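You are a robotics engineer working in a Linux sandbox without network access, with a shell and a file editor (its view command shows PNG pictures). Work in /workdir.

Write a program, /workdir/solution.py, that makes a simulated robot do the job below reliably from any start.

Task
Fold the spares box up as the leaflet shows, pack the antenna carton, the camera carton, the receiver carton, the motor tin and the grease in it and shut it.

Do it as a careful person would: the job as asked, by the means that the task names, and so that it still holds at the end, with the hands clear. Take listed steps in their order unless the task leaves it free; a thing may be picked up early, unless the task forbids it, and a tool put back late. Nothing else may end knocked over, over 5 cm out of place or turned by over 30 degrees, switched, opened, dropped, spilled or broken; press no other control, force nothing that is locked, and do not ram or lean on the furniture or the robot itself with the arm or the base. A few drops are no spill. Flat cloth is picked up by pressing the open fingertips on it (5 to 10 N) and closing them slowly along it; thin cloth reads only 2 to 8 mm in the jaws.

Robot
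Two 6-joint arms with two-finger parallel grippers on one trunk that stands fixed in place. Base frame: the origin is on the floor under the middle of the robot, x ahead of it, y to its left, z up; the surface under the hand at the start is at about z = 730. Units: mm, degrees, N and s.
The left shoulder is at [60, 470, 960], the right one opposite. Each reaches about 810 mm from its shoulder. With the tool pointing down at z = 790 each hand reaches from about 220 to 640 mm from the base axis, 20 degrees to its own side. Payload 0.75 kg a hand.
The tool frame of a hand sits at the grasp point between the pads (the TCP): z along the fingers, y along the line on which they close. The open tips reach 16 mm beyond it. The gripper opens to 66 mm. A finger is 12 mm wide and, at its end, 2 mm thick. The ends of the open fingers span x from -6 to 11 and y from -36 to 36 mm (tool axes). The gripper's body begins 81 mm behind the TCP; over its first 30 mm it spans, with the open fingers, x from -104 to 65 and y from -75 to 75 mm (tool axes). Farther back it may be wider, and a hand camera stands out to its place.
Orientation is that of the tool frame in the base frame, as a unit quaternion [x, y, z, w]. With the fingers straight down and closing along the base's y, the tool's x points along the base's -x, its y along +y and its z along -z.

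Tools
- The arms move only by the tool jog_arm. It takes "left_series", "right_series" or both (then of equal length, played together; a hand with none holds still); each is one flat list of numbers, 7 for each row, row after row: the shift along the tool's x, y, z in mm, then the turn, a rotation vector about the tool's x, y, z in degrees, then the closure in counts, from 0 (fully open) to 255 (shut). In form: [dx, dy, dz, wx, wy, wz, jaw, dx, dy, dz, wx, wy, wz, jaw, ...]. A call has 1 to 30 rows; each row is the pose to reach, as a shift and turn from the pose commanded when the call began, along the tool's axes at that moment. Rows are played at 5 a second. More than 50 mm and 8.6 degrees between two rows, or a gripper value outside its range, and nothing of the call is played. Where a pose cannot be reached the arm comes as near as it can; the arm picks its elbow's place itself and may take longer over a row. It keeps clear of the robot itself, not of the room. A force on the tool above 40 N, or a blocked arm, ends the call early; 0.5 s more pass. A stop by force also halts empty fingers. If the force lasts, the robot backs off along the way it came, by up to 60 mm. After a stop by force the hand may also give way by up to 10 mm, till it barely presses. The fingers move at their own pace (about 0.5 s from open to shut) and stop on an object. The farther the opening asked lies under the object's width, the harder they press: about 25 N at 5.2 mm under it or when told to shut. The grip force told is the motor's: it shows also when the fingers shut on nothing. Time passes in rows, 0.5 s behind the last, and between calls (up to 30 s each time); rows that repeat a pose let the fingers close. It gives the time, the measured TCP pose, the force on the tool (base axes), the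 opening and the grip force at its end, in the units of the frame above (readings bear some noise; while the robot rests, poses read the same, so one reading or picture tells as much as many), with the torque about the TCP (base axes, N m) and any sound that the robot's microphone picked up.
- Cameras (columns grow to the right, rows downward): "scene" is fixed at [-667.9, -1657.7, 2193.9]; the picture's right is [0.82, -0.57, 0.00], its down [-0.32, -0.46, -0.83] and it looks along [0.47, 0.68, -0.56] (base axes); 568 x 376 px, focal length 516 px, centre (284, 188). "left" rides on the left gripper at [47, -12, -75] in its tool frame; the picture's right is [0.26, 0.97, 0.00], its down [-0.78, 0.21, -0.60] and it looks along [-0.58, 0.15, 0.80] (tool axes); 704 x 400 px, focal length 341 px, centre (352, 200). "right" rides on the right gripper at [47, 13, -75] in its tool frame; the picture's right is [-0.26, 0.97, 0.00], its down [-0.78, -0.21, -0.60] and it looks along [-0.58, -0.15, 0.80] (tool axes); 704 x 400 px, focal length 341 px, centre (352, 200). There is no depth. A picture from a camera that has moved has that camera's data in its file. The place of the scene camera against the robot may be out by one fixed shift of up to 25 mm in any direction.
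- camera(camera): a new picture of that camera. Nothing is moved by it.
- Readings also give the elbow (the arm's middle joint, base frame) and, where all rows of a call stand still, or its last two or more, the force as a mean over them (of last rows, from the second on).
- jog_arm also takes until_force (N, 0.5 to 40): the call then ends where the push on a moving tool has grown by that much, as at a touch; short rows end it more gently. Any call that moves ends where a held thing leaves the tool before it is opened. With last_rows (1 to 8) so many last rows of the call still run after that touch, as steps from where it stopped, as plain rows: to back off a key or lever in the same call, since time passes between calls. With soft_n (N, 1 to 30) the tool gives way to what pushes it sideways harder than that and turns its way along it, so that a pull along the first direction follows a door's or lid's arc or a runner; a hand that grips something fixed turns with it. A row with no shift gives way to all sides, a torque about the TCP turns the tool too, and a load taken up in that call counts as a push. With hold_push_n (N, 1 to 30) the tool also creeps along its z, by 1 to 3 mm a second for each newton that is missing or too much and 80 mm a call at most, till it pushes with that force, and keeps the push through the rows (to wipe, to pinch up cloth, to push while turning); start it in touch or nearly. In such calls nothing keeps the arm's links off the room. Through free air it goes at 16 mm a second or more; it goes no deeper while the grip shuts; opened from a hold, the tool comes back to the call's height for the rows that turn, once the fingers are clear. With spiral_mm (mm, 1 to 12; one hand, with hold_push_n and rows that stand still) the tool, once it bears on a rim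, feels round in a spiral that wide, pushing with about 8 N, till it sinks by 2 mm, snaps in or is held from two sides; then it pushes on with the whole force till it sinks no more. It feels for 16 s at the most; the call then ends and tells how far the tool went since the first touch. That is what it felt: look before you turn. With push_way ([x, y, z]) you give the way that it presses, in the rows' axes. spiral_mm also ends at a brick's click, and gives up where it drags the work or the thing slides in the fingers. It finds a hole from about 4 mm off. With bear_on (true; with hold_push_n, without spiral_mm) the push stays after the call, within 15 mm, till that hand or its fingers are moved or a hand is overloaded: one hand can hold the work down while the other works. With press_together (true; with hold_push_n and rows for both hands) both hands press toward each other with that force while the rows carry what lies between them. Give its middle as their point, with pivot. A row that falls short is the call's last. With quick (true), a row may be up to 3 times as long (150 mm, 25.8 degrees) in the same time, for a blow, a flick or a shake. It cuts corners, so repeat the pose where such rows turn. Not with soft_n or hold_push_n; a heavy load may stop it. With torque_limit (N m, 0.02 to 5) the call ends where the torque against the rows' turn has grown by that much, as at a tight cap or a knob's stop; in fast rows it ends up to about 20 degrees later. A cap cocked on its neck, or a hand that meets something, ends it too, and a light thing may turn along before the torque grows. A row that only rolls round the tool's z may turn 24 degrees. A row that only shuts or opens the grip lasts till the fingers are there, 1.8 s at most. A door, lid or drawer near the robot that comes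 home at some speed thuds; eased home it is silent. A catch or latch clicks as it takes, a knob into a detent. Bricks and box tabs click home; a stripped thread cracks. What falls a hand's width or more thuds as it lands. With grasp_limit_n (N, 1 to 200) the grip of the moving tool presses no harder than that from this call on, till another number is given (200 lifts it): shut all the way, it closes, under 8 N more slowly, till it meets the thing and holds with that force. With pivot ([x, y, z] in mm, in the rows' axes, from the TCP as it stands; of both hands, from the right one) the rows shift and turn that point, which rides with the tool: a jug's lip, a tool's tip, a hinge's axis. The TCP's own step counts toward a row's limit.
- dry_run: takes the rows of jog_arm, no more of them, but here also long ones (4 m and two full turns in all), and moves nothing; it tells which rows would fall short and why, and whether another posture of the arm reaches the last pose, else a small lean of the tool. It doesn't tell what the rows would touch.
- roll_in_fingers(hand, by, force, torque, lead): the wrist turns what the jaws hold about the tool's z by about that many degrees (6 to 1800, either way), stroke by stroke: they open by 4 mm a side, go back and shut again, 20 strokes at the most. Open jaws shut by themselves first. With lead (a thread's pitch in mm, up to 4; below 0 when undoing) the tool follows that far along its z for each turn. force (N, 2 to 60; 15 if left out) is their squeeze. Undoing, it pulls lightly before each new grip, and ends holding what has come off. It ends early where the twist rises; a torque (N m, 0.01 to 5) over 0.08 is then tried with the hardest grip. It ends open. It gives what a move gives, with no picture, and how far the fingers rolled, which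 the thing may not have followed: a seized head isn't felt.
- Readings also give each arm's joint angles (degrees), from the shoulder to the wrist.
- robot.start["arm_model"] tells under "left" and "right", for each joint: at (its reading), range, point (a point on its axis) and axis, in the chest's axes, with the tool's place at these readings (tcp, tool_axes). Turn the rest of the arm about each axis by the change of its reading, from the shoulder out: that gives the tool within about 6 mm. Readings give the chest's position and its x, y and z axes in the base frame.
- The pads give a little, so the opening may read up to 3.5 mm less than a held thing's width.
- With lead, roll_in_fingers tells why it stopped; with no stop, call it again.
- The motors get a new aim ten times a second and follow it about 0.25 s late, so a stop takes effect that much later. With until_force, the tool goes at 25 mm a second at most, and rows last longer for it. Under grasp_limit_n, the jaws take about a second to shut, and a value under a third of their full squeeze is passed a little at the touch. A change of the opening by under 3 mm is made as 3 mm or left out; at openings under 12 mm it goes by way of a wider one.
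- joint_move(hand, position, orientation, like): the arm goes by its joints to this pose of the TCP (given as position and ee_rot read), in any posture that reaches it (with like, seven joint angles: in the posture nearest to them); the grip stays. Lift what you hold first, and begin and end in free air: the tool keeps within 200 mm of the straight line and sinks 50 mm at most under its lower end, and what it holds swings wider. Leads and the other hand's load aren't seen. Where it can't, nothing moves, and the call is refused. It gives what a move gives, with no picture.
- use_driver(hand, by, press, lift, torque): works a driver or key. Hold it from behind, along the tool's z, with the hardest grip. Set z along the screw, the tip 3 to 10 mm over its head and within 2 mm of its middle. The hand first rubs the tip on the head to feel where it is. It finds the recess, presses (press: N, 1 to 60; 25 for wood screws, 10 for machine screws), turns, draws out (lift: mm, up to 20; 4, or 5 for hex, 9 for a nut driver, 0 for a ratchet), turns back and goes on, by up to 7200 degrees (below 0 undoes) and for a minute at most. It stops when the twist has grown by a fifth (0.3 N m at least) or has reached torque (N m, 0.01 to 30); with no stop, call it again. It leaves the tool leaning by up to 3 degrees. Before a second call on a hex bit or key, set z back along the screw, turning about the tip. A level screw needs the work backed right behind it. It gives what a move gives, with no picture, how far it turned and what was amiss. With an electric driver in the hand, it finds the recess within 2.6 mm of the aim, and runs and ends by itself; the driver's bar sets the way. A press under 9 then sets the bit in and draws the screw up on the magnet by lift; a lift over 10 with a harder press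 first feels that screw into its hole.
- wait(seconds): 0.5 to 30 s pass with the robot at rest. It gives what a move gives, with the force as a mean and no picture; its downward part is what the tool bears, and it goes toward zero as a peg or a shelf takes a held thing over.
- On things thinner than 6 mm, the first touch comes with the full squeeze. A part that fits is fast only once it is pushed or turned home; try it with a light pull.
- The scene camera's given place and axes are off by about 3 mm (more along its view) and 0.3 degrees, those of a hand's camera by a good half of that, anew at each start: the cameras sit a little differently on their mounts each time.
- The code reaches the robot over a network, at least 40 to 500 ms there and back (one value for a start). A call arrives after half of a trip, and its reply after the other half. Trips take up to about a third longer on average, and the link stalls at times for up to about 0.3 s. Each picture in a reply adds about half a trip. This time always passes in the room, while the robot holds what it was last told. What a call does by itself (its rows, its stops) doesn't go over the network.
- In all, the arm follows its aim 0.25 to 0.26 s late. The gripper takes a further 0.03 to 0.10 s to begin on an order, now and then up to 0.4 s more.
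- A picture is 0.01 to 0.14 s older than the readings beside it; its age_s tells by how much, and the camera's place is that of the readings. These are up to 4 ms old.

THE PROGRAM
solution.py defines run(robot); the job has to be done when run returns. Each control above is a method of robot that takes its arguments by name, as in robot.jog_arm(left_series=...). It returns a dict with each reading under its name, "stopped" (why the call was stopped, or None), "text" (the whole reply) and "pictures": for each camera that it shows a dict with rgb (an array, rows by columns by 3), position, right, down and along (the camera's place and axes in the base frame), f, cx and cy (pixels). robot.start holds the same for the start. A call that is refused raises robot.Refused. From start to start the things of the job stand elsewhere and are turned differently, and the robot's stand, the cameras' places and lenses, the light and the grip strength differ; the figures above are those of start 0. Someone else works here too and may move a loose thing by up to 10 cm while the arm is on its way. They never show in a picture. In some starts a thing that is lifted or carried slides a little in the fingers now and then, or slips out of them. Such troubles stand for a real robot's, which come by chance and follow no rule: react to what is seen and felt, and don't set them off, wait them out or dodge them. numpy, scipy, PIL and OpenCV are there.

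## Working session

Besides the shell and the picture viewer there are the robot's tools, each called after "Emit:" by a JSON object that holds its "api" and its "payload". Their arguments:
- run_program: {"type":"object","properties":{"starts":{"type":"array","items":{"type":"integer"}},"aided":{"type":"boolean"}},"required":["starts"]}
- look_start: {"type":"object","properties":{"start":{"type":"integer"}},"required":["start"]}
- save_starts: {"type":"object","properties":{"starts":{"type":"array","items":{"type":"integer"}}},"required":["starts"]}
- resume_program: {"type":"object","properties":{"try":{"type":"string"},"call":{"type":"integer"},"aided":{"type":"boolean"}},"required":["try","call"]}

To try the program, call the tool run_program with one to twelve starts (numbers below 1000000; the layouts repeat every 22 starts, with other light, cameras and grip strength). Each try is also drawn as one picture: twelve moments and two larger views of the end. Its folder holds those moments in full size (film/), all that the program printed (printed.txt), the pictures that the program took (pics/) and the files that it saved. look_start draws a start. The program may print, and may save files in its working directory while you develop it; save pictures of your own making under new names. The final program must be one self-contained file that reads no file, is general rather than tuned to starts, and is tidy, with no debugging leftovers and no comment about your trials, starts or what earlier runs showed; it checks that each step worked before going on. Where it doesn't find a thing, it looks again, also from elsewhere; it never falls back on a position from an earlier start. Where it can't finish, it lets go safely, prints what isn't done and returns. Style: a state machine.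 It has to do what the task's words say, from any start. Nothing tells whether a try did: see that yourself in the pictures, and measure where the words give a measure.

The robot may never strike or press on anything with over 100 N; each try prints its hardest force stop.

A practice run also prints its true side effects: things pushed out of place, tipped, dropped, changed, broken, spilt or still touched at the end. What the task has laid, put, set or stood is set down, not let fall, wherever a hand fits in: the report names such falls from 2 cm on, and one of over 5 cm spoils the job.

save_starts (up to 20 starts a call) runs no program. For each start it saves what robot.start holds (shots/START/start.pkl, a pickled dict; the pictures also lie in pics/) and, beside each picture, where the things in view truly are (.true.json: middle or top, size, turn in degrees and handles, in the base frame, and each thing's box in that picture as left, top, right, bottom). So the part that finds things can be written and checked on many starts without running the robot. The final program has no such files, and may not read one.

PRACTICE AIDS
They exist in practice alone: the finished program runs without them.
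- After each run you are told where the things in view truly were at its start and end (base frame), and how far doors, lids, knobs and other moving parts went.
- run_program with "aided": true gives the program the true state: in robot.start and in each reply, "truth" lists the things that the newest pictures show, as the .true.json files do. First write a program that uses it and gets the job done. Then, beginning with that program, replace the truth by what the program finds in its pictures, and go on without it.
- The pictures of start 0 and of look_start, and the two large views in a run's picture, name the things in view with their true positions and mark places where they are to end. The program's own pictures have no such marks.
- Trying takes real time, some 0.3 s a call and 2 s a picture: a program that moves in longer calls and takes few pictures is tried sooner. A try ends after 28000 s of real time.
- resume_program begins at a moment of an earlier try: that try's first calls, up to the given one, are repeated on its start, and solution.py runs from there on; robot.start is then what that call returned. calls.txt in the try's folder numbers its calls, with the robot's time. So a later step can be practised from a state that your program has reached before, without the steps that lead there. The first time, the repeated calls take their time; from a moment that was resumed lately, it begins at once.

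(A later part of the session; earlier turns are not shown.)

```bash
cd /workdir && cat src/2_vis.py
```

```text
# ---------------------------------------------------------------------------------------------------- the card

CARD = 3.0
SIDE_V, EAR_U, WING_V, WING_U = 86.0, 58.0, 80.5, 174.0
FRONT_U, BACK_U, LID_U, FLAP_U = 61.5, 62.0, 107.3, 220.0
WALL, WALL_TOP = 45.0, 7.6


def card_panels():
    """For each panel: its parent, a point and the direction of its crease, and its outline on the flat card."""
    def strip(u0, u1, v):
        return [(u0, -v), (u1, -v), (u1, v), (u0, v)]

    panels = {
        "base": (None, (0, 0), (1, 0), strip(-FRONT_U, BACK_U, 86.5)),
        "front wall": ("base", (-FRONT_U, 0), (0, 1), strip(-106.5, -FRONT_U, 87.5)),
        "wall top": ("front wall", (-106.5, 0), (0, 1), strip(-114.1, -106.5, 84.3)),
        "inner wall": ("wall top", (-114.1, 0), (0, 1), strip(-158.4, -114.1, 83)),
        "back wall": ("base", (BACK_U, 0), (0, -1), strip(BACK_U, LID_U, 87.4)),
        "lid": ("back wall", (LID_U, 0), (0, -1), strip(LID_U, FLAP_U, 83.2)),
        "flap": ("lid", (FLAP_U, 0), (0, -1), [(FLAP_U, -77.6), (256.8, -65.8), (256.8, 65.8), (FLAP_U, 77.6)])}
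    for name, s in SIGN.items():
        for part, parent, point, axis, outline in (
                ("side", "base", (0, s * SIDE_V), (s, 0), [(-59.6, 86), (59.6, 86), (59.6, 132), (-59.6, 132)]),
                ("front ear", name + " side", (-EAR_U, 0), (0, 1),
                 [(-118.5, 89.8), (-58, 89.8), (-58, 130.1), (-98.5, 130.1), (-118.5, 120.1)]),
                ("back ear", name + " side", (EAR_U, 0), (0, -1),
                 [(58, 89.8), (110.3, 89.8), (110.3, 120.1), (90.3, 130.1), (58, 130.1)]),
                ("wing", "lid", (0, s * WING_V), (s, 0), [(213.7, 82), (198.8, 119.5), (154, 119.5), (138.6, 112),
                                                          (125.4, 102.4), (116.7, 93.8), (112.3, 87.3), (110.6, 82)]),
                ("tab", "inner wall", (0, 0), (0, 1), [(-161, 30), (-158.4, 30), (-158.4, 63), (-161, 63)])):
            panels[f"{name} {part}"] = (parent, point, axis, [(u, s * v) for u, v in outline])
    return panels


class Card:
    """The hinged model of the card, with sample points along all its edges."""

    def __init__(self):
        self.panels = card_panels()
        self.corners, samples = [], []
        for index, (*_, outline) in enumerate(self.panels.values()):
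            outline = np.array(outline, float)
            self.corners.append(np.array([(*point, z) for point in outline for z in (0, CARD)]))
            for a, b in zip(outline, np.roll(outline, -1, 0)):
                length = np.linalg.norm(b - a)
                count = int(length / 4)
                samples += [(index, *(a + (b - a) * (k + 0.5) / count), z, *(b - a) / length, 0)
                            for k in range(count) for z in (0, CARD)]
        samples = np.array(samples)
        self.owner, self.points, self.tangents = samples[:, 0].astype(int), samples[:, 1:4], samples[:, 4:]

    def frames(self, pose, angles):
        frames = {None: pose}
        for name, (parent, point, axis, _) in self.panels.items():
            frames[name] = frames[parent]
            if angles.get(name):
                crease = np.array([*point, CARD / 2])
                frames[name] = frames[parent] @ frame(crease, np.multiply([*axis, 0], angles[name])) @ frame(-crease)
        return np.array([frames[name] for name in self.panels])

    def solids(self, pose, angles):
        return [apply(panel, corners) for panel, corners in zip(self.frames(pose, angles), self.corners)]

    def samples(self, pose, angles, chosen=slice(None)):
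        frames = self.frames(pose, angles)[self.owner[chosen]]
        return (np.einsum("nij,nj->ni", frames[:, :3, :3], self.points[chosen]) + frames[:, :3, 3],
                np.einsum("nij,nj->ni", frames[:, :3, :3], self.tangents[chosen]))


MODEL = Card()
CONTENTS = block((-46, 56), (-74, 74), (CARD, 25))


# ---------------------------------------------------------------------------------------------------- pictures

def fill_hull(mask, points, value):
    cv2.fillConvexPoly(mask, cv2.convexHull(np.round(points * 8).astype(np.int32)), value, shift=3)


class View:
    """What a camera sees from one place, past the solids that block it."""

    def __init__(self, camera, lens, blockers):
        self.camera, self.to_camera = camera, inverse(camera)
        self.focal, self.centre, self.shape = lens
        self.free = cv2.erode(1 - self.silhouette(blockers), np.ones((11, 11), np.uint8))

    def pixels(self, points):
        seen = apply(self.to_camera, points)
        return self.centre + self.focal * seen[..., :2] / np.maximum(seen[..., 2:], 1.0)

    def silhouette(self, solids):
        mask, near = np.zeros(self.shape, np.uint8), 3.0
        for solid in solids:
            seen = apply(self.to_camera, solid)
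            front, behind = seen[seen[:, 2] > near], seen[seen[:, 2] <= near]
            if len(front):
                cuts = [a + (b - a) * (a[2] - near) / (a[2] - b[2]) for b in behind for a in front]
                front = np.vstack([front, *cuts])
                fill_hull(mask, self.centre + self.focal * front[:, :2] / front[:, 2:], 1)
        return mask

    @staticmethod
    def sample(image, pixels, method=cv2.INTER_LINEAR):
        pixels = pixels.astype(np.float32)
        return cv2.remap(image, pixels[..., 0], pixels[..., 1], method, borderValue=0)

    def plan(self, image, centre, half, cell, height):
        """The image redrawn on a level square round this point; rows run along x, columns along y."""
        steps = np.arange(-half, half + 1) * cell
        x, y = np.meshgrid(centre[0] + steps, centre[1] + steps, indexing="ij")
        return self.sample(image, self.pixels(np.stack([x, y, np.full_like(x, height)], -1)))

    def cast(self, points, height):
        """Where the rays from the camera through these points meet a level plane."""
        eye = self.camera[:3, 3]
        return (eye + (points - eye) * (eye[2] - height) / np.maximum(eye[2] - points[..., 2:], 1e-3))[..., :2]

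    def ground(self, pixel, height):
        return self.cast(apply(self.camera, [*(np.subtract(pixel, self.centre) / self.focal), 1]), height)

    def outline(self, pose, angles):
        """The model's samples that lie on its visible silhouette: indices, pixels and outward normals."""
        points, tangents = MODEL.samples(pose, angles)
        pixels = self.pixels(points)
        along = self.pixels(points + tangents) - pixels
        normals = along[:, ::-1] * (1, -1) / (np.linalg.norm(along, axis=1, keepdims=True) + 1e-9)
        across = pixels[:, None] + normals[:, None] * np.array([-4, -2.5, -1.3, 0, 1.3, 2.5, 4])[:, None]
        inside = self.sample(self.silhouette(MODEL.solids(pose, angles)), across, cv2.INTER_NEAREST)
        outward = inside[:, :2].all(1) & ~inside[:, 4:].any(1)
        inward = inside[:, 5:].all(1) & ~inside[:, :3].any(1)
        normals[inward] *= -1
        chosen = np.flatnonzero((outward | inward) & self.sample(self.free, across, cv2.INTER_NEAREST).all(1))
        return chosen, pixels[chosen], normals[chosen]

    def slopes(self, pose, angles, loose, outline):
        """How far the outline moves outward for each shift and turn of the box and for each loose crease."""
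        chosen, pixels, normals = outline
        nudged = [(pose @ frame(*np.split(step, 2)), angles) for step in np.eye(6) * 0.01]
        nudged += [(pose, {**angles, name: angles[name] + 0.01}) for name in loose]
        return np.array([((self.pixels(MODEL.samples(*state, chosen)[0]) - pixels) * normals).sum(1) / 0.01
                         for state in nudged]).T


class Picture(View):
    """A view with its image, split into brightness and two colour ratios that shading does not change."""

    def __init__(self, camera, lens, blockers, rgb, white):
        super().__init__(camera, lens, blockers)
        logs = np.log(cv2.GaussianBlur(rgb.astype(np.float32), (0, 0), 0.7) + 4)
        self.light = logs.mean(2)
        warm, green = logs[..., 0] - logs[..., 2], logs[..., 1] - (logs[..., 0] + logs[..., 2]) / 2
        if white is None:
            lit = (self.free > 0) & (self.light > np.log(35))
            white = np.percentile(warm[lit], 20) + 0.01, np.median(green[lit & (warm < np.percentile(warm[lit], 30))])
        self.white, self.warm, self.green = white, warm - white[0], green - white[1]
        self.usable = self.free * ((self.warm < 1.0) & (self.warm > -0.3) & (np.abs(self.green - 0.02) < 0.16))
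        self.card = (np.clip((self.warm - 0.2) / 0.1, -1, 1) * self.usable).astype(np.float32)

    def edges(self, pixels, normals, radius):
        """Distance along each normal to the card's edge, NaN where none shows."""
        pitch = max(0.5, radius / 16)
        width = max(3, round(3 / pitch))
        half = int(radius / pitch) + width + 1
        steps = np.arange(-half, half + 1) * pitch
        across = pixels[:, None] + normals[:, None] * steps[:, None]
        warm = np.cumsum(np.pad(np.clip(self.sample(self.warm, across), -0.1, 0.5), ((0, 0), (1, 0))), 1)
        bad = np.cumsum(np.pad(self.sample(self.usable, across, cv2.INTER_NEAREST) == 0, ((0, 0), (1, 0))), 1)
        i = np.arange(width, len(steps) - width)
        inner, outer = (warm[:, i] - warm[:, i - width]) / width, (warm[:, i + width + 1] - warm[:, i + 1]) / width
        drop = inner - outer
        valid = (bad[:, i + width + 1] == bad[:, i - width]) & (inner > 0.17) & (outer < 0.27) & (drop > 0.13)
        before, peak, after = drop[:, :-2], drop[:, 1:-1], drop[:, 2:]
        valid, offsets = valid[:, 1:-1] & (peak >= before) & (peak >= after), steps[i[1:-1]]
        best = np.arange(len(pixels)), np.argmax(valid * peak * (1 - 0.35 * (offsets / offsets[-1]) ** 2), 1)
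        vertex = 0.5 * (before - after)[best] / np.minimum((before - 2 * peak + after)[best], -1e-4)
        return np.where(valid[best], offsets[best[1]] + pitch * vertex, np.nan)

    def overlap(self, pose, angles):
        """Card pixels less other pixels that the model covers."""
        return float(np.sum(self.card * self.silhouette(MODEL.solids(pose, angles))))

    def agreement(self, pose, angles):
        """The share of the model's silhouette, and of the card next to it, on which model and picture agree."""
        shape = self.silhouette(MODEL.solids(pose, angles))
        near = cv2.dilate(shape, np.ones((41, 41), np.uint8))
        contents = self.silhouette([apply(pose, CONTENTS)] if angles["front wall"] > 80 > angles["back wall"] else [])
        card, other = self.card > 0.5, (self.card < -0.5) & (contents == 0)
        return np.sum(card * shape) / max(np.sum(card * near) + np.sum(other * shape), 1)

    def match(self, evidence, solids, around, reach, cell, height, yaws):
        """The place and yaw near a point at which the solids' silhouette covers the most evidence."""
        shadows = [[self.cast(apply(on_table(*around, yaw), solid), height) - around for solid in solids] for yaw in yaws]
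        size = int(max(np.abs(part).max() for shadow in shadows for part in shadow) / cell) + 2
        slide = int(reach / cell)
        plan = self.plan(evidence, around, size + slide, cell, height)
        best = -np.inf, None
        for yaw, shadow in zip(yaws, shadows):
            template = np.zeros((2 * size + 1,) * 2, np.float32)
            for part in shadow:
                fill_hull(template, part[:, ::-1] / cell + size, 1.0)
            _, score, _, (column, row) = cv2.minMaxLoc(cv2.matchTemplate(plan, template, cv2.TM_CCORR))
            if score > best[0]:
                best = score, on_table(*(np.subtract((row, column), slide) * cell + around), yaw)
        return best[1]


# --------------------------------------------------------------------------------------------- finding the box

Fit = namedtuple("Fit", "pose angles information found share")
Measured = namedtuple("Measured", "trust pose angles picture")
CALIBRATED, UNCALIBRATED = (30, 30, 1.0, 0.25, 0.25, 10), (40, 40, 15, 4, 4, 10)


def align(picture, pose, angles, loose, spread, radii=(24, 12, 6, 3, 3)):
    """Fits the box's pose and its loose creases to the card's edges in a picture."""
    prior = 1 / np.r_[spread, np.full(len(loose), 5.0)] ** 2
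    change = np.zeros(len(prior))
    fit = Fit(pose, angles, np.zeros((6, 6)), 0, 0.0)
    for radius in radii:
        outline = picture.outline(fit.pose, fit.angles)
        if len(outline[0]) < 30:
            return fit._replace(found=0, share=0.0)
        offsets = picture.edges(*outline[1:], radius)
        seen = ~np.isnan(offsets)
        slopes, offsets = picture.slopes(fit.pose, fit.angles, loose, outline)[seen], offsets[seen]
        step = np.zeros(len(prior))
        for shrink in (4, 6, 8, 10):
            scale = max(0.6, radius / shrink)
            weighted = slopes.T * 0.25 / (scale ** 2 + (offsets - slopes @ step) ** 2)
            step = np.linalg.solve(weighted @ slopes + np.diag(prior), weighted @ offsets - prior * change)
        change += step
        found = int(np.sum(np.abs(offsets - slopes @ step) < 1.5))
        fit = Fit(fit.pose @ frame(step[:3], step[3:6]),
                  {**fit.angles, **{name: fit.angles[name] + d for name, d in zip(loose, step[6:])}},
                  (weighted @ slopes)[:6, :6], found, found / len(seen))
    return fit


def search(picture, angles, yaws):
    """The rough pose of the box, wherever it is in the picture."""
    solids = MODEL.solids(np.eye(4), angles)
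    pose = picture.match(picture.card, solids, picture.ground(picture.centre, TABLE), 260, 5.0, TABLE, yaws)
    return picture.match(picture.card, solids, pose[:2, 3], 20, 3.0, TABLE, yaw_of(pose) + np.arange(-8, 9, 2))


def measure(picture, pose, guesses, moved):
    """The best fit from several guesses of the crease angles, and its trust; the moved creases are searched widely."""
    def scan(place, angles):
        for name in moved:
            tries = [{**angles, name: angles[name] + d} for d in range(-30, 31, 3)]
            angles = max(tries, key=lambda a, now=angles[name]: picture.overlap(place, a) - 6 * abs(a[name] - now))
        return angles

    fits = []
    for angles in guesses:
        loose = [name for name, angle in angles.items() if angle or name in moved]
        place = align(picture, pose, angles, [], CALIBRATED, (30, 16, 8, 4)).pose
        place = on_table(*place[:2, 3], yaw_of(place))
        fits.append(align(picture, place, scan(place, angles), loose, CALIBRATED, (10, 6, 4, 3, 3)))
    best = max(fits, key=lambda fit: picture.overlap(fit.pose, fit.angles) + 300 * (fit is fits[0]))
    trust = picture.agreement(best.pose, best.angles) * (best.found > 50 and best.share > 0.5)
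    return Measured(trust, on_table(*best.pose[:2, 3], yaw_of(best.pose)), best.angles, picture)


Sighting = namedtuple("Sighting", "name joints mount box_in_camera information")


def calibrate(arms, sightings, box):
    """Fits both arms' errors and the flat card's place to all sightings. Returns that place and the worst misfit."""
    count = len(Arm.SPREAD)
    first = dict(zip(arms, (3, 3 + count)))
    values = np.r_[box[:2, 3], yaw_of(box), *(arm.errors for arm in arms.values())]
    prior = np.r_[np.zeros(3), np.tile(Arm.SPREAD, 2) ** -2.0]

    def misfit(sighting, x):
        errors = x[first[sighting.name]:][:count]
        camera = arms[sighting.name].camera(sighting.joints, sighting.mount, errors)
        return step_between(camera @ sighting.box_in_camera, on_table(*x[:3]))

    floor = np.diag([.3, .3, .3, .05, .05, .05]) ** 2
    weights = [s.information @ np.linalg.inv(np.eye(6) + floor @ s.information) for s in sightings]
    for _ in range(3):
        matrix, gradient = np.diag(prior + 1e-6), prior * values
        for sighting, weight in zip(sightings, weights):
            now, slopes = misfit(sighting, values), np.zeros((6, len(values)))
            for i in (0, 1, 2, *range(first[sighting.name], first[sighting.name] + count)):
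                slopes[:, i] = (misfit(sighting, values + 0.01 * (np.arange(len(values)) == i)) - now) / 0.01
            matrix, gradient = matrix + slopes.T @ weight @ slopes, gradient + slopes.T @ weight @ now
        values = values - np.linalg.solve(matrix, gradient)
    for name, arm in arms.items():
        arm.errors = values[first[name]:][:count]
    return on_table(*values[:3]), max(misfit(s, values) @ w @ misfit(s, values) for s, w in zip(sightings, weights))


# ------------------------------------------------------------------------------------------ finding the spares

@dataclass(frozen=True)
class Spare:
    name: str
    size: tuple    # length, width between the jaws, and height
    colour: tuple  # hue in the plane of the two colour ratios, its tolerance, least strength; the tin has none
    hand: str
    slot: tuple    # u and v in the box, where its length runs along u
    behind: tuple = ()  # its neighbours there along u
    beside: tuple = ()  # and along v

    @property
    def round(self):
        return self.size[0] == self.size[1]

    def solid(self, bottom=0.0):
        length, width, height = self.size
        if self.round:
            return np.array([(*ray(a) * width / 2, z) for a in range(0, 360, 15) for z in (bottom, height)])
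        return block((-length / 2, length / 2), (-width / 2, width / 2), (bottom, height))


ANTENNA = Spare("antenna carton", (92, 24, 20), (-22, 11, 0.62), "right", (5, 53))
CAMERA = Spare("camera carton", (38, 46, 21), (186, 32, 0.24), "left", (-25, -42))
RECEIVER = Spare("receiver carton", (56, 34, 18), (95, 32, 0.24), "left", (-16, 12), beside=(ANTENNA, CAMERA))
TIN = Spare("motor tin", (46, 46, 22), None, "right", (25, -42), behind=(CAMERA,))
GREASE = Spare("grease", (36, 36, 20), (21, 7, 0.7), "right", (38, 12), behind=(RECEIVER,), beside=(ANTENNA, TIN))
SPARES = ANTENNA, CAMERA, RECEIVER, TIN, GREASE


def find_coloured(picture, spare, floor):
    """Pose of a carton, or of the jar by its lid, standing this high over the table; None if it is not in full view."""
    hue, tolerance, strength = spare.colour
    off_hue = np.abs((np.degrees(np.arctan2(picture.green, picture.warm)) - hue + 180) % 360 - 180)
    mask = picture.free * ((np.hypot(picture.warm, picture.green) > strength) & (off_hue < tolerance))
    for operation, size in ((cv2.MORPH_OPEN, 3), (cv2.MORPH_CLOSE, 5)):
        mask = cv2.morphologyEx(mask, operation, np.ones((size, size), np.uint8))
    blobs = sorted(cv2.findContours(mask, cv2.RETR_EXTERNAL, cv2.CHAIN_APPROX_SIMPLE)[0], key=cv2.contourArea)
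    solid = spare.solid(spare.size[2] - 7 if spare.round else 0) + (0, 0, floor)
    top = TABLE + floor + spare.size[2]
    for blob in blobs[:-4:-1]:
        if cv2.contourArea(blob) < 120:
            break
        hull = np.zeros(picture.shape, np.uint8)
        cv2.fillConvexPoly(hull, cv2.convexHull(blob), 1)
        evidence = ((2.0 * hull - 1) * picture.free).astype(np.float32)
        pose = on_table(*picture.ground(np.argwhere(hull).mean(0)[::-1], top - spare.size[2] / 3))
        if np.linalg.norm(pose[:3, 3] - picture.camera[:3, 3]) > 2 * (picture.camera[2, 3] - TABLE):
            continue
        for reach, cell, yaws in ((20, 1.5, np.arange(0, 180, 6)), (4, 0.6, np.arange(-5, 6))):
            pose = picture.match(evidence, [solid], pose[:2, 3], reach, cell, top, [0] if spare.round else yaw_of(pose) + yaws)
        shape = picture.silhouette([apply(pose, solid)])
        area = cv2.contourArea(cv2.convexHull(picture.pixels(apply(pose, solid)).astype(np.float32)))
        if np.sum(shape * picture.free) > 0.88 * area and np.sum(shape & hull) > 0.7 * np.sum((shape | hull) * picture.free):
            return raised(pose, floor)
    return None


def find_tin(picture, spare, floor):
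    """Pose of the tin, by its lid: evenly grey, with a dark label whose middle is light with lettering."""
    def mean(image, mask):
        return cv2.filter2D(image, -1, mask.astype(np.float32) / mask.sum())

    top = TABLE + floor + spare.size[2]
    centre, half = picture.ground(picture.centre, top), int(0.8 * (picture.camera[2, 3] - top))
    light = picture.plan(picture.light, centre, half, 1.0, top)
    grey = (picture.free * (np.hypot(picture.warm, picture.green) < 0.3)).astype(np.float32)
    cells = np.moveaxis(np.mgrid[-19:20, -19:20], 0, -1)
    disc = np.linalg.norm(cells, axis=2) <= 19.5
    clean = mean(picture.plan(grey, centre, half, 1.0, top), disc) > 0.9
    best = 0.22, None, None
    for angle in range(0, 180, 9):
        along, across = np.abs(cells @ ray(angle)), cells @ ray(angle + 90)
        metal, text = disc & (np.abs(across) > 9), (along < 14) & (np.abs(across) < 2.8)
        lid = mean(light, metal)
        border = np.maximum(*(mean(light, (along < 15) & (np.abs(across - side) < 0.9)) for side in (-5.3, 5.3)))
        mottle = np.sqrt(np.maximum(mean(light ** 2, metal) - lid ** 2, 0))
        _, score, _, cell = cv2.minMaxLoc((np.minimum(lid, mean(light, text)) - border - 2 * mottle) * clean)
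        if score > best[0]:
            best = score, centre + cell[::-1] - half, (along > 16.5) | (np.abs(across) > 6.8) | text
    _, place, bright = best
    if place is None:
        return None
    likeness = cv2.matchTemplate(picture.plan(picture.light, place, 25, 1.0, top), bright.astype(np.float32),
                                 cv2.TM_CCOEFF_NORMED, mask=disc.astype(np.float32))
    return raised(on_table(*(place + cv2.minMaxLoc(likeness)[3][::-1] - 6)), floor)


def find_spare(picture, spare, floor=0.0):
    return (find_coloured if spare.colour else find_tin)(picture, spare, floor)


def clutter(picture):
    """The pixels that show an edge or a colour, and so anything but smooth, grey table."""
    light = cv2.GaussianBlur(picture.light, (0, 0), 1.0)
    slope = np.hypot(cv2.Sobel(light, cv2.CV_32F, 1, 0), cv2.Sobel(light, cv2.CV_32F, 0, 1)) / 8
    marked = (slope > 0.028) | (np.hypot(picture.warm, picture.green) > 0.3)
    return cv2.dilate((marked * picture.free).astype(np.uint8), np.ones((5, 5), np.uint8))


def bare_table(pictures, centre, half, cell):
    """A plan of where the pictures show table and nothing else."""
    seen, busy = False, False
    for picture in pictures:
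        seen = seen | (picture.plan(picture.free, centre, half, cell, TABLE) > 0)
        busy = busy | (picture.plan(clutter(picture), centre, half, cell, TABLE) > 0)
    return (seen & ~busy).astype(np.uint8)
```

```bash
cd /workdir && cat src/3_box.py
```

```text
class Cameras:
    """Points the hand cameras and takes their pictures."""

    ATTITUDES = ((15, 0), (15, 15), (30, 0), (30, 15), (0, 0), (0, 15), (-15, 15), (-15, 30), (-30, 30))

    def __init__(self, rig):
        self.rig, self.white = rig, {}
        self.mounts = {name: self.mount(name, rig.robot.start["pictures"][name]) for name in SIGN}

    def mount(self, name, shot):
        axes = Rotation.from_matrix(np.column_stack([shot["right"], shot["down"], shot["along"]]))
        return inverse(self.rig.hands[name].reading) @ frame(shot["position"], axes.as_rotvec(degrees=True))

    def viewpoint(self, name, target, height, yaw=0, attitudes=ATTITUDES):
        """A tool pose, this high over the table, from which the target (x, y) is in the middle of the picture."""
        arm = self.rig.hands[name].arm
        for tilt, lean in attitudes:
            pose = rx(-SIGN[name] * lean) @ rz(SIGN[name] * yaw) @ ry(tilt) @ DOWN
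            along, eye = (pose @ self.mounts[name])[:3, 2:].T
            pose[:3, 3] = (*target[:2], TABLE) - eye + along * (height + eye[2]) / along[2]
            lowest = apply(pose, np.vstack(HAND_SOLIDS + finger_solids(66)))[:, 2].min()
            if pose[0, 3] > 180 and lowest > TABLE + 50 and arm.room([pose, raised(pose, -25)]) > 10:
                return pose
        return None

    def take(self, name):
        shot = self.rig.call("camera", camera=name)["pictures"][name]
        hand, other = self.rig.hands[name], self.rig.hands[OTHER[name]]
        self.mounts[name] = self.mount(name, shot)
        blockers = [apply(hand.pose, solid) for solid in finger_solids(hand.gap)]
        blockers += [apply(other.pose, solid) for solid in finger_solids(other.gap) + HAND_SOLIDS]
        blockers.append(block((0, STAND_FRONT), (-560, 560), (STAND_BOTTOM, STAND_TOP)))
        lens = shot["f"], np.array([shot["cx"], shot["cy"]]) - 0.5, shot["rgb"].shape[:2]
        picture = Picture(hand.arm.camera(hand.joints, self.mounts[name]), lens, blockers, shot["rgb"], self.white.get(name))
        self.white[name] = picture.white
        return picture

    def look(self, name, target, height=190, yaw=0, attitudes=ATTITUDES):
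        """A picture of a place on the table; None if the hand cannot get it into view."""
        pose = self.viewpoint(name, target, height, yaw, attitudes)
        if pose is None:
            return None
        self.rig.play({name: self.rig.route(name, Way(pose, 66), 130)}, step=35, turn=8, dwell=1, free=True)
        return self.take(name)


# ------------------------------------------------------------------------------------------------ folding the box

SIDES_PLACE, ENDS_PLACE = on_table(324, 0, 0), on_table(330, -62, 90)
WINGS_PLACE, PACKING_PLACE = on_table(470, 0, 180), on_table(330, -28, 90)
HEM = ("front wall", "wall top", "inner wall")
LID = ("back wall", "lid", "flap")


def over_panels(*panels, behind=0.0):
    """The point (y, z) reached from a crease along panels given as (fold, length), and so far behind the last."""
    angles = np.cumsum([fold for fold, _ in panels])
    along = sum(length * ray(angle) for angle, (_, length) in zip(angles, panels))
    return (0, CARD / 2) + along - behind * ray(angles[-1] + 90)


class Box:
    """What is known of the box, and the ways to measure, move and hold it."""

    # Where a hand looks from to calibrate its arm: u of the target, height, yaw, tilt and lean.
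    POSTURES = ((40, 280, 0, 15, 0), (130, 110, 0, -15, 30), (190, 100, -40, 0, 0), (-50, 110, -120, 0, 30),
                (-50, 110, 0, 30, 45), (60, 110, 160, 15, 45), (-50, 140, 160, 30, -10),
                (90, 150, -90, 15, 15), (120, 150, 110, 15, 30), (60, 170, 30, 30, 20))
    SURE, LIKELY = 0.94, 0.85

    def __init__(self, rig, cameras):
        self.rig, self.cameras = rig, cameras
        self.pose, self.folds = None, dict.fromkeys(list(MODEL.panels)[1:], 0.0)
        self.guesses, self.moved, self.picture = [], (), None
        self.watch, self.hold = ("left", 40, 0), None

    def find(self):
        """The flat card's rough pose, from the first place where a camera sees enough of it."""
        for name, target in (("left", (420, 90)), ("right", (420, 40)), ("left", (420, 260)), ("right", (420, -180))):
            self.rig.rest(OTHER[name])
            picture = self.cameras.look(name, target, 300)
            pose = search(picture, self.folds, range(-180, 180, 8))
            fit = align(picture, pose, self.folds, [], UNCALIBRATED)
            if fit.found > 100 and fit.share > 0.6:
                return on_table(*fit.pose[:2, 3], yaw_of(fit.pose))
        raise Trouble("the flat box is not to be seen")

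    def calibrate(self):
        """Measures the flat card from several postures of each arm, and fits the arms' errors to that."""
        arms = {name: hand.arm for name, hand in self.rig.hands.items()}
        pose, sightings = self.find(), []
        for name, hand in self.rig.hands.items():
            self.rig.rest(OTHER[name])
            earlier = len(sightings)
            for u, height, yaw, tilt, lean in self.POSTURES:
                if len(sightings) == earlier + 7:
                    break
                attitudes = [(tilt - less, lean + more) for less, more in product((0, 12, 24), (0, 12, 24))]
                picture = self.cameras.look(name, apply(pose, (u, 0, 0)), height, yaw, attitudes)
                if picture is None:
                    continue
                fit = align(picture, pose, self.folds, [], UNCALIBRATED, (40, 24, 12, 6, 3, 3))
                if fit.share < 0.85:
                    guess = search(picture, self.folds, yaw_of(pose) + np.arange(-16, 17, 8))
                    fit = max(fit, align(picture, guess, self.folds, [], UNCALIBRATED), key=lambda each: each.found)
                if fit.found > 50 and fit.share > 0.7:
                    sightings.append(Sighting(name, hand.joints, self.cameras.mounts[name],
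                                              inverse(picture.camera) @ fit.pose, fit.information))
                    pose, misfit = calibrate(arms, sightings, pose)
                    if misfit > 150:
                        raise Trouble("the box did not lie still")
            if len(sightings) < earlier + 5:
                raise Trouble(f"the {name} camera saw too little of the box")
        self.pose = pose

    def expect(self, *outcomes, certain=False):
        """Notes how the creases may stand next, likeliest first. Unless certain, they may also differ or stay as they are."""
        self.guesses = [{**self.folds, **outcome} for outcome in outcomes] + [self.folds] * (not certain)
        self.moved = () if certain else sorted({name for outcome in outcomes for name in outcome})

    def inspect(self):
        """Measures the box's pose and creases, if anything has touched it; searches if it is not where it was."""
        if not self.guesses:
            return
        name, u, v = self.watch
        place, results = self.pose, []
        for height, yaw, part in ((190, 0, 1), (260, -20, 0.5), (330, 15, 0), (220, 0, 0.6)):
            picture = self.cameras.look(name, apply(place, (u * part, v * part, 0)), height, yaw)
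            if picture is None:
                continue
            result = measure(picture, place, self.guesses, self.moved)
            for angles in self.guesses:
                if result.trust < self.SURE:
                    pose = search(picture, angles, yaw_of(place) + np.arange(-96, 97, 8))
                    creases = [crease for crease in angles if angles[crease] or crease in self.moved]
                    result = max(result, measure(picture, pose, [angles], creases), key=lambda each: each.trust)
            results.append(result)
            if result.trust > self.SURE and apart(result.pose, place)[0] < 45:
                break
            place = result.pose if result.trust > self.LIKELY else place
        else:
            results.sort(key=lambda each: each.trust)
        if not results or results[-1].trust < self.LIKELY:
            raise Trouble("the box does not look as it should")
        _, self.pose, self.folds, self.picture = results[-1]
        self.guesses, self.moved = [], ()

    def bench(self, name, u, v):
        """A hand's bench at a point of the box, with the box's axes that come nearest to the robot's."""
        return Bench(self.rig, name, self.pose @ at(u, v, 0) @ rz(-90 * round(yaw_of(self.pose) / 90)))

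    def is_at(self, place, slack=1):
        shift, turn = apart(self.pose, place)
        return shift < 9 * slack and turn < 4 * slack

    def let_go(self):
        if self.hold:
            self.hold = None
            self.guesses = self.guesses or [self.folds]
        self.rig.rest(*sorted(SIGN, key=lambda name: -self.rig.hands[name].pose[2, 3]))

    def bring(self, place):
        for _ in range(4):
            if self.is_at(place):
                return
            self.let_go()
            self.expect()
            walls = [name for name in SIGN if self.folds[name + " side"] > 70]
            if walls:
                self.carry(place, walls)
            else:
                self.drag(place)
            self.rig.rest(OTHER[self.watch[0]])
            self.inspect()
        if not self.is_at(place, 2):
            raise Trouble("the box cannot be moved to its place")

    def drag(self, place):
        """Slides the flat card with the fingertips of both hands."""
        poses, paths = glide(self.pose, place), {}
        for name, hand in self.rig.hands.items():
            choices = [[at(*apply(pose, (u, v * SIGN[name], CARD))) @ rx(-SIGN[name] * lean) @ DOWN @ FINGERTIPS
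                        for pose in poses] for (u, v), lean in product(((0, 108), (45, 75), (-35, 75)), (10, 20, 30, 38))]
            paths[name] = max(choices, key=lambda path, arm=hand.arm: min(arm.room(path, 0), 14))
        self.rig.drag(paths, 0)
        self.pose = place

    def carry(self, place, walls):
        """Takes the box by one of its standing sides and slides it."""
        poses = glide(self.pose, place)
        choices = [(name, [pose @ at(0, SIDE_V * SIGN[wall], 28) @ rz(turn) @ DOWN @ FINGERTIPS for pose in poses])
                   for name in SIGN for wall in walls for turn in (0, 180)]
        name, path = max(choices, key=lambda choice: self.rig.hands[choice[0]].arm.room(choice[1], 36))
        self.rig.go(name, Way(raised(path[0], 30), 36), clear=100)
        self.rig.play({name: [Way(path[0], 36)] + [Way(path[0], 0)] * 4}, step=10)
        if self.rig.hands[name].gap > 1.0:
            self.pose = place
            self.rig.play({name: [Way(pose, 0) for pose in path[1:]]}, step=15, turn=6)
        end = self.rig.hands[name].aim.pose
        self.rig.play({name: [Way(end, 30), Way(end, 30), Way(raised(end, 60), 30)]}, step=12)

    def prepare(self, place, worker, watch, hold):
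        """Has the box at its place, held by the other hand at (u, v, lean, force) and measured by the worker's camera."""
        self.watch = worker, *watch
        if self.hold == (worker, hold) and self.is_at(place, 2.5) and self.rig.hands[worker].sent_is_known:
            return
        self.bring(place)
        self.let_go()
        u, v, lean, force = hold
        bench = self.bench(OTHER[worker], u, v)
        self.hold = worker, hold
        self.expect()
        bench.go(bench.tips((0, 13), lean, 0))
        bench.play(bench.tips((0, CARD), lean, 0), bench.tips((0, CARD), lean, 0, (0, 7 - force)), step=4)
        bench.press([bench.tips((0, CARD), lean, 0, (0, -force - more)) for more in (-3.5, 0, 3.5)], force + 6)
        self.inspect()
        if apart(self.bench(OTHER[worker], u, v).pose, bench.pose)[0] > 12 or not self.is_at(place, 2.5):
            raise Trouble("the box has moved")


class Folder:
    """The folds. Card springs back, so each crease is taken well past the angle at which it is to stay."""

    def __init__(self, rig, box):
        self.rig, self.box, self.hem_place = rig, box, None

    def pry(self, bench, reach, gap, lean, push, lift):
        """Slowly raises a flat panel by the friction of a finger pushed against its edge. Tells whether it came along."""
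        holder = self.rig.hands[OTHER[bench.hand.name]]
        held, top = holder.aim, 42

        def push_on(keys, step):
            ways = [bench.outer(point, lean + more, gap, force) for point, more, force in keys]
            braces = [Way(held.pose, held.gap, held.force - np.multiply(way.force, (0.6, 0.6, 0))) for way in ways]
            self.rig.play({bench.hand.name: ways, holder.name: braces}, step=step)

        start = -reach - 9
        bench.go(bench.outer((start, 50), lean, gap), bench.outer((start, 6), lean, gap))
        bench.press([bench.outer((start, z), lean, gap) for z in (2.5, 0.5, -1.5, -3, -4.5)], 9)
        bench.pose = raised(bench.pose, np.clip(bench.outer_place()[1], -3, 2.5))
        bench.hand.aim = bench.outer((start, 0), lean, gap)
        push_on([((start + 3, 0), 0, (0, -2)), *(((-reach, 0), 0, (force, -3)) for force in (2, 4, 7, push))], 3)
        edge = bench.outer_place()[0]
        bench.hand.aim = bench.outer((edge, 0), lean, gap, (push, -3))
        crease = np.array([edge + reach, 0])
        under = crease[0] > 10
        if not under:
            push_on([(crease + reach * ray(a), a / 4, lift * min(a / 20, 1) * ray(a + 90)
                      - push * np.interp(a, (25, 45), (1, 0.7)) * ray(a))
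                     for a in top * np.linspace(0, 1, 14 + reach // 3) ** 1.25], 5)
        end, lean = bench.outer_place(), lean + (0 if under else top / 4)
        bench.hand.settle()
        push_on([(point, 0, (0, 0)) for point in (end, end + (-8, 2), (start - 6, end[1] + 2))], 8)
        return under or np.linalg.norm(end - crease - reach * ray(top)) < 6 + reach / 30

    def sweep(self, bench, reach, radii, top, force, leans, gaps):
        """Pushes a raised panel over from behind; the distance from its crease, the lean and the opening change on the way."""
        def way(angle, share=1):
            radius = np.interp(angle, (0, 30, 70, 140, 156), (reach - 2, reach - 9, radii[0], *radii))
            gap = np.interp(angle, (100, 150), gaps)
            push = share * force * np.interp(angle, (10, 90, 180), (0, 0.8, 1.3)) * ray(angle + 90)
            y, z = over_panels((angle, radius), behind=1.5 if gap else 3.5)
            return bench.outer((y, max(z, 4)), np.interp(angle, (30, 110), leans), gap, push)

        free = min(top, 144)
        bench.go(bench.outer((-reach - 14, 22), leans[0], gaps[0]), bench.outer((-reach - 9, 4), leans[0], gaps[0]), clear=0)
        bench.play(*(way(angle) for angle in (*range(2, free, 6), free)), step=5, dwell=2)
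        bench.press([way(angle) for angle in range(free + 4, top + 1, 4)], 25)
        clear = [bench.outer((-0.9 * reach, z), leans[1], gaps[0]) for z in (0.8 * reach, reach + 30)]
        bench.play(*(way(angle, 0) for angle in np.arange(min(top - 10, 150), top / 2, -12)), *clear, step=8)

    def side(self, name):
        box = self.box
        box.prepare(SIDES_PLACE, name, (20, 50 * SIGN[name]), (0, -30 * SIGN[name], 27, 15))
        bench, side = box.bench(name, 0, SIDE_V * SIGN[name]), name + " side"
        box.expect({side: 86, name + " front ear": -38, name + " back ear": -38}, {side: 30})
        if box.folds[side] > 55 or self.pry(bench, 46, 66, 10, 14, 4.5):
            self.sweep(bench, 46, (33, 36), 172, 4, (30, 26), (66, 14))

    def ear(self, name, which):
        """Pinches an ear of a standing side from above and turns it inward."""
        box, end = self.box, 1 if which == "back" else -1
        box.prepare(SIDES_PLACE, name, (20, 50 * SIGN[name]), (0, -30 * SIGN[name], 27, 15))
        bench, ear = box.bench(name, end * EAR_U, SIDE_V * SIGN[name]), f"{name} {which} ear"
        side, start, top, rest = box.folds[name + " side"], box.folds[ear], 156, 85

        def pinch(angle, gap=0, height=27, side=84):
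            place = at(0, 0, CARD / 2) @ rx(90 - side) @ rz(end * angle) @ at(end * 34, 0, height)
            return bench.way(place @ rz(90 - end * 90) @ DOWN @ FINGERTIPS, gap)

        box.expect({ear: 80})
        bench.go(pinch(start, 32, 75, side), pinch(start, 32, 52, side))
        bench.play(pinch(start, 32, 27, side), *[pinch(start, 0, 27, side)] * 4, step=10)
        if bench.hand.gap < 1:
            rest = start
        else:
            bench.play(*(pinch(angle) for angle in (*np.arange(start, top, 8), top)), turn=8, dwell=1)
            bench.play(*(pinch(angle) for angle in np.linspace(top, rest, 10)), turn=8)
        bench.play(*[pinch(rest, 20, 27, side)] * 3, pinch(rest, 20, 80, side), step=12)

    def flatten_back_ear(self, name):
        """Squeezes a back ear against its side, so that it stays clear of the rising back wall. Tells if it was caught."""
        box = self.box
        box.prepare(SIDES_PLACE, name, (20, 50 * SIGN[name]), (0, -30 * SIGN[name], 27, 15))
        bench = box.bench(name, EAR_U, SIDE_V * SIGN[name])

        def finger(x, y, gap=66, height=24, lean=10):
            return bench.way(at(x, y, height) @ rx(lean) @ rz(180) @ DOWN @ FINGERTIPS @ at(0, gap / 2, 0), gap)

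        box.expect({name + " back ear": 95})
        bench.go(finger(32, 24, height=80), finger(32, 24, height=52))
        bench.play(finger(30, 24), *(finger(*-38 * ray(angle) * (1, -1)) for angle in (55, 75, 95, 115, 135)),
                   finger(-28, 20, 40), finger(-28, 10, 16, lean=7), *[finger(-28, 4.5, 0, lean=4)] * 4, step=12)
        caught = bench.hand.gap > 3.5
        bench.play(*[finger(-28, 20, 30)] * 2, finger(-28, 20, 30, 85), step=12)
        return caught

    def find_hem_place(self):
        """A place for the box at which the flat front panel and the fingers behind it keep clear of other things."""
        (x, y), half, cell = ENDS_PLACE[:2, 3], 19, 4.0
        strip = x, y - 160
        self.box.let_go()
        picture = self.box.cameras.look("right", strip, 280)
        marks = picture.plan(clutter(picture), strip, half, cell, TABLE + 20).sum(0)
        edge = strip[1] + cell * (np.flatnonzero(marks > 5).max(initial=0) - half)
        return on_table(x, np.clip(edge + 203, y, y + 90), yaw_of(ENDS_PLACE))

    def hem_bench(self, held_at=30):
        if self.hem_place is None:
            self.hem_place = self.find_hem_place()
        self.box.prepare(self.hem_place, "right", (-60, 0), (held_at, 0, 38, 17))
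        return self.box.bench("right", -FRONT_U, 0)

    def raise_front(self):
        bench, front = self.hem_bench(), HEM[0]
        self.box.expect({front: 41}, {front: 12})
        if self.box.folds[front] > 15 or self.pry(bench, 97, 66, 10, 9, 3):
            self.sweep(bench, 97, (70, 70), 88, 2.5, (30, 22), (40, 40))

    def crease_wall_top(self):
        """Pinches the front panel just beyond the front wall and bends it there."""
        bench, start = self.hem_bench(), self.box.folds[HEM[0]]

        def pinch(front, top, gap=0, along=1):
            return bench.tips(over_panels((front, WALL), (top, along)), 90 - front - top, gap)

        self.box.expect(dict(zip(HEM, (30, 40, 0))))
        bench.go(pinch(start, 0, 30, 85), pinch(start, 0, 30, 62))
        bench.play(pinch(start, 0, 30), *[pinch(start, 0)] * 4, step=10)
        if bench.hand.gap < 1:
            return bench.play(*[pinch(start, 0, 30)] * 2, pinch(start, 0, 30, 85), step=12)
        bench.play(*(pinch(*angles) for angles in tween([(start, 0), (14, 92)], 12)))
        return bench.play(pinch(31, 45), *[pinch(31, 45, 20)] * 2, pinch(31, 45, 20, 75))

    def roll_hem(self, bench):
        """Stands the front wall up and rolls the inner wall over the ears, till its tabs drag on the base."""
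        def roll(front, top, inner, along, lean, gap, push, down, behind=2.5):
            point = over_panels((front, WALL), (top, WALL_TOP), (inner, along), behind=behind)
            return bench.inner(point, lean, gap, (push, -down))

        def shove(front, lean, behind=1.5):
            return bench.outer(over_panels((front, 38), behind=behind), lean, 46)

        start = [self.box.folds[name] for name in HEM]
        keys = [(*start, 26, 15, 54, 0, 0), (82, 55, 3, 26, 15, 54, 3, 0), (84, 75, 10, 26, 15, 54, 2, 5),
                (86, 80, 25, 27, 12, 52, 1, 8), (88, 82, 45, 30, 8, 46, 0, 6), (89, 85, 60, 35, 2, 36, 0, 3)]
        self.box.expect(dict(zip(HEM, (50, 53, 45))), dict(zip(HEM, (45, 50, 10))))
        if start[2] < 30:
            bench.go(roll(*keys[0], 28).raised(60), roll(*keys[0], 28))
            bench.play(*(roll(*key) for key in tween(keys[:2], 5) + tween(keys[1:], 2)[1:]), step=8)
        else:
            bench.go(shove(start[0], 45, 25).raised(60), shove(start[0], 45, 25))
            bench.play(*(shove(*key) for key in tween([(start[0], 45), (88, 25)], 5)),
                       *(roll(*key) for key in ((88, 60, 55, 30, 12, 42, 0, 0), *keys[-2:])), step=8)

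    def lock_hem(self):
        """Squeezes the hem shut and presses its tabs into their slots. Tells whether they clicked."""
        bench = self.hem_bench(48)

        def clamp(y, z, lean, gap, down=0):
            return bench.inner((y, z), lean, gap, (0, -down))

        self.roll_hem(bench)
        self.box.expect(dict(zip(HEM, (90, 90, 89))), dict(zip(HEM, (50, 53, 52))), certain=True)
        self.rig.heard = ""
        for _ in range(2):
            # Rocking the hand one way lifts the tabs over the base, rocking it back sets them into the slots.
            bench.insist(clamp(27, 8, -4, 30), clamp(27, 7, -7, 30), step=4, grasp_limit_n=200)
            squeeze = ((22, -7, 22), (16, -5, 14), (10, -3, 6), (6, -1, 0), (6, 1, 0), (5, -1, 0), (5, -4, 0))
            for y, lean, gap in squeeze:
                bench.insist(clamp(y, 7, lean, gap, 2), dwell=1)
            bench.insist(clamp(5, 7, -2, 0), dwell=3, grasp_limit_n=9)
            bench.insist(*[clamp(5, 7, -2, 0, 18)] * 3, clamp(5, 7, -2, 0))
            if "click" in self.rig.heard:
                break
        bench.play(*[clamp(16, 8, 2, 24)] * 2, clamp(16, 62, 2, 24), step=8, grasp_limit_n=200)
        bench.play(*[clamp(7, 62, 0, 0)] * 2, clamp(7, 53, 0, 0), step=5)
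        bench.play(clamp(7, 49, 0, 0), *[clamp(7, 49, 0, 0, 18)] * 2, clamp(7, 50, 0, 0), clamp(7, 70, 0, 0), step=5)
        return "click" in self.rig.heard

    def flap(self):
        box = self.box
        box.prepare(ENDS_PLACE, "left", (275, 0), (172, 0, 41, 17))
        bench = box.bench("left", FLAP_U, 0)
        box.expect({"flap": 62}, {"flap": 20})
        if self.pry(bench, 37, 24, 13, 15, 6):
            self.sweep(bench, 37, (26.5, 26.5), 125, 7, (33, 45), (0, 0))

    def wing(self, side):
        box, name = self.box, side if abs(yaw_of(WINGS_PLACE)) < 90 else OTHER[side]
        box.prepare(WINGS_PLACE, name, (140, 45 * SIGN[side]), (170, -8 * SIGN[side], 34, 18))
        bench, wing = box.bench(name, WING_U, WING_V * SIGN[side]), side + " wing"
        box.expect({wing: 92}, {wing: 25})
        if box.folds[wing] > 55 or self.pry(bench, 39, 30, 13, 14, 5):
            self.sweep(bench, 38, (26.5, 27.5), 172, 5, (30, 28), (50, 14))

    def back_the_box(self):
        """Sets the right fingertips on the front wall's upper edge, so that the box cannot slide away from its lid."""
        box = self.box
        if box.hold == "front" and box.is_at(PACKING_PLACE, 2.5):
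            return
        box.bring(PACKING_PLACE)
        box.let_go()
        box.inspect()
        box.let_go()
        stop, box.hold = box.bench("right", -FRONT_U - CARD / 2, 0), "front"
        stop.go(stop.tips((-20, 90), 52, 8), stop.tips((-5, 54), 52, 8))
        stop.play(stop.tips((2.5, 45), 52, 8), stop.tips((2.5, 45), 52, 8, (1, -5)), step=4)
        stop.press([stop.tips((2.5, 45), 52, 8, (1, -force)) for force in (9, 13)], 18)

    def crease_back(self, bench):
        """Pulls the lid up by its flap, which bends the back wall's crease and leaves room for a finger."""
        flap = self.box.folds["flap"]

        def pinch(back, gap=0, along=13, bend=0, pull=0):
            point = over_panels((back, FLAP_U - BACK_U), (flap - bend, along))
            return bench.tips(point, 90 - back - flap + bend, gap, pull * (ray(back) + ray(back + 90) / 2))

        bench.go(pinch(0, 34, 75), pinch(0, 34, 45))
        bench.play(pinch(0, 34), *[pinch(0)] * 4, step=10)
        rest = 24 * (bench.hand.gap > 1)
        if rest:
            bench.play(*(pinch(56 * share, bend=7 * share, pull=4) for share in np.linspace(0, 1, 13)[1:]), step=15)
            bench.play(*(pinch(back) for back in np.linspace(46, rest, 4)), step=15)
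        bench.play(*[pinch(rest, 24)] * 2, pinch(rest, 24, 60), step=15)

    def raise_back(self):
        self.back_the_box()
        self.box.watch = "left", 110, 0
        self.box.expect({"back wall": 22, "lid": 2})
        self.crease_back(self.box.bench("left", BACK_U, 0))

    def shut(self):
        """The left hand stands the back wall up and swings the lid over while the right hand tucks the flap in."""
        box = self.box
        self.back_the_box()
        bench, front = box.bench("left", BACK_U, 0), box.bench("right", BACK_U, 0)
        back_wall, lid_length = LID_U - BACK_U, FLAP_U - LID_U

        def lift(back, lid, lean, force=0, along=98, gap=0, behind=2):
            point = over_panels((back, back_wall), (lid, along + 16), behind=behind) - 16 * ray(max(back + lid, 113 - lean))
            return bench.inner(point, lean, gap, force * ray(back + lid + 90))

        def clamp(lid, force, push):
            upper = over_panels((90, back_wall), (lid, 52), behind=2)
            span = upper - (-2.5, 32)
            return bench.inner(upper, np.degrees(np.arctan2(span[1], span[0])), np.linalg.norm(span) - 2,
                               force * ray(lid + 180) + (push, 0))

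        def tuck(lid, flap, force=0, behind=2):
            point = over_panels((90, back_wall), (lid, lid_length), (flap, 22), behind=behind)
            return front.outer(point * (-1, 1), 45, 0, force * ray(180 + lid + flap) * (-1, 1))

        box.watch = "left", 20, 0
        box.expect(*(dict(zip(LID, folds)) for folds in ((89, 91, 88), (45, 40, 65), (45, 15, 65), (88, 70, 65), (88, 83, 15))))
        bench.go(bench.tips((-200, 120), 40, 0), bench.tips((-182, 26), 52, 0), lift(14, 0, 52, behind=12), clear=130)
        keys = [(20, 2, 52, 0, 98, 0), (45, 10, 52, 1, 98, 0), (70, 12, 52, 1.5, 98, 0), (84, 14, 52, 2, 80, 30),
                (86, 22, 54, 3, 52, 64), (90, 45, 53, 4, 52, 64)]
        bench.play(*(lift(*key) for key in tween(keys, 3)[1:]), *(clamp(lid, 5, 4) for lid in (50, 55, 60, 64)), step=10)
        self.rig.play({"right": [front.hand.aim.slack(), front.outer((-142, 50), 50, 8), front.outer((-154, 75), 45, 0),
                                 tuck(64, 62, 0, 10)],
                       "left": [clamp(64, 5, 1)]}, step=10)
        self.rig.play({"right": [tuck(64, 62), tuck(64, 85, 3), tuck(64, 110, 6), tuck(70, 108, 6), tuck(77, 102, 6)],
                       "left": [clamp(64, 5, 1), clamp(64, 5, 4), clamp(64, 5, 8), clamp(70, 5, 8), clamp(77, 6, 8)]}, step=6)
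        self.rig.play({"right": [tuck(77, 90), tuck(77, 90, 0, 20)], "left": [clamp(77, 7, 4), clamp(77, 7, 3)]}, step=6)
        bench.play(clamp(84, 7, 3), clamp(90, 7, 3), step=6, dwell=2)
        bench.hand.settle()
        pose = bench.hand.pose
        bench.play(bench.hand.aim, *(Way(at(0, y, z) @ pose, 66) for y, z in ((12, 12), (60, 70))), step=8)
        box.let_go()
```

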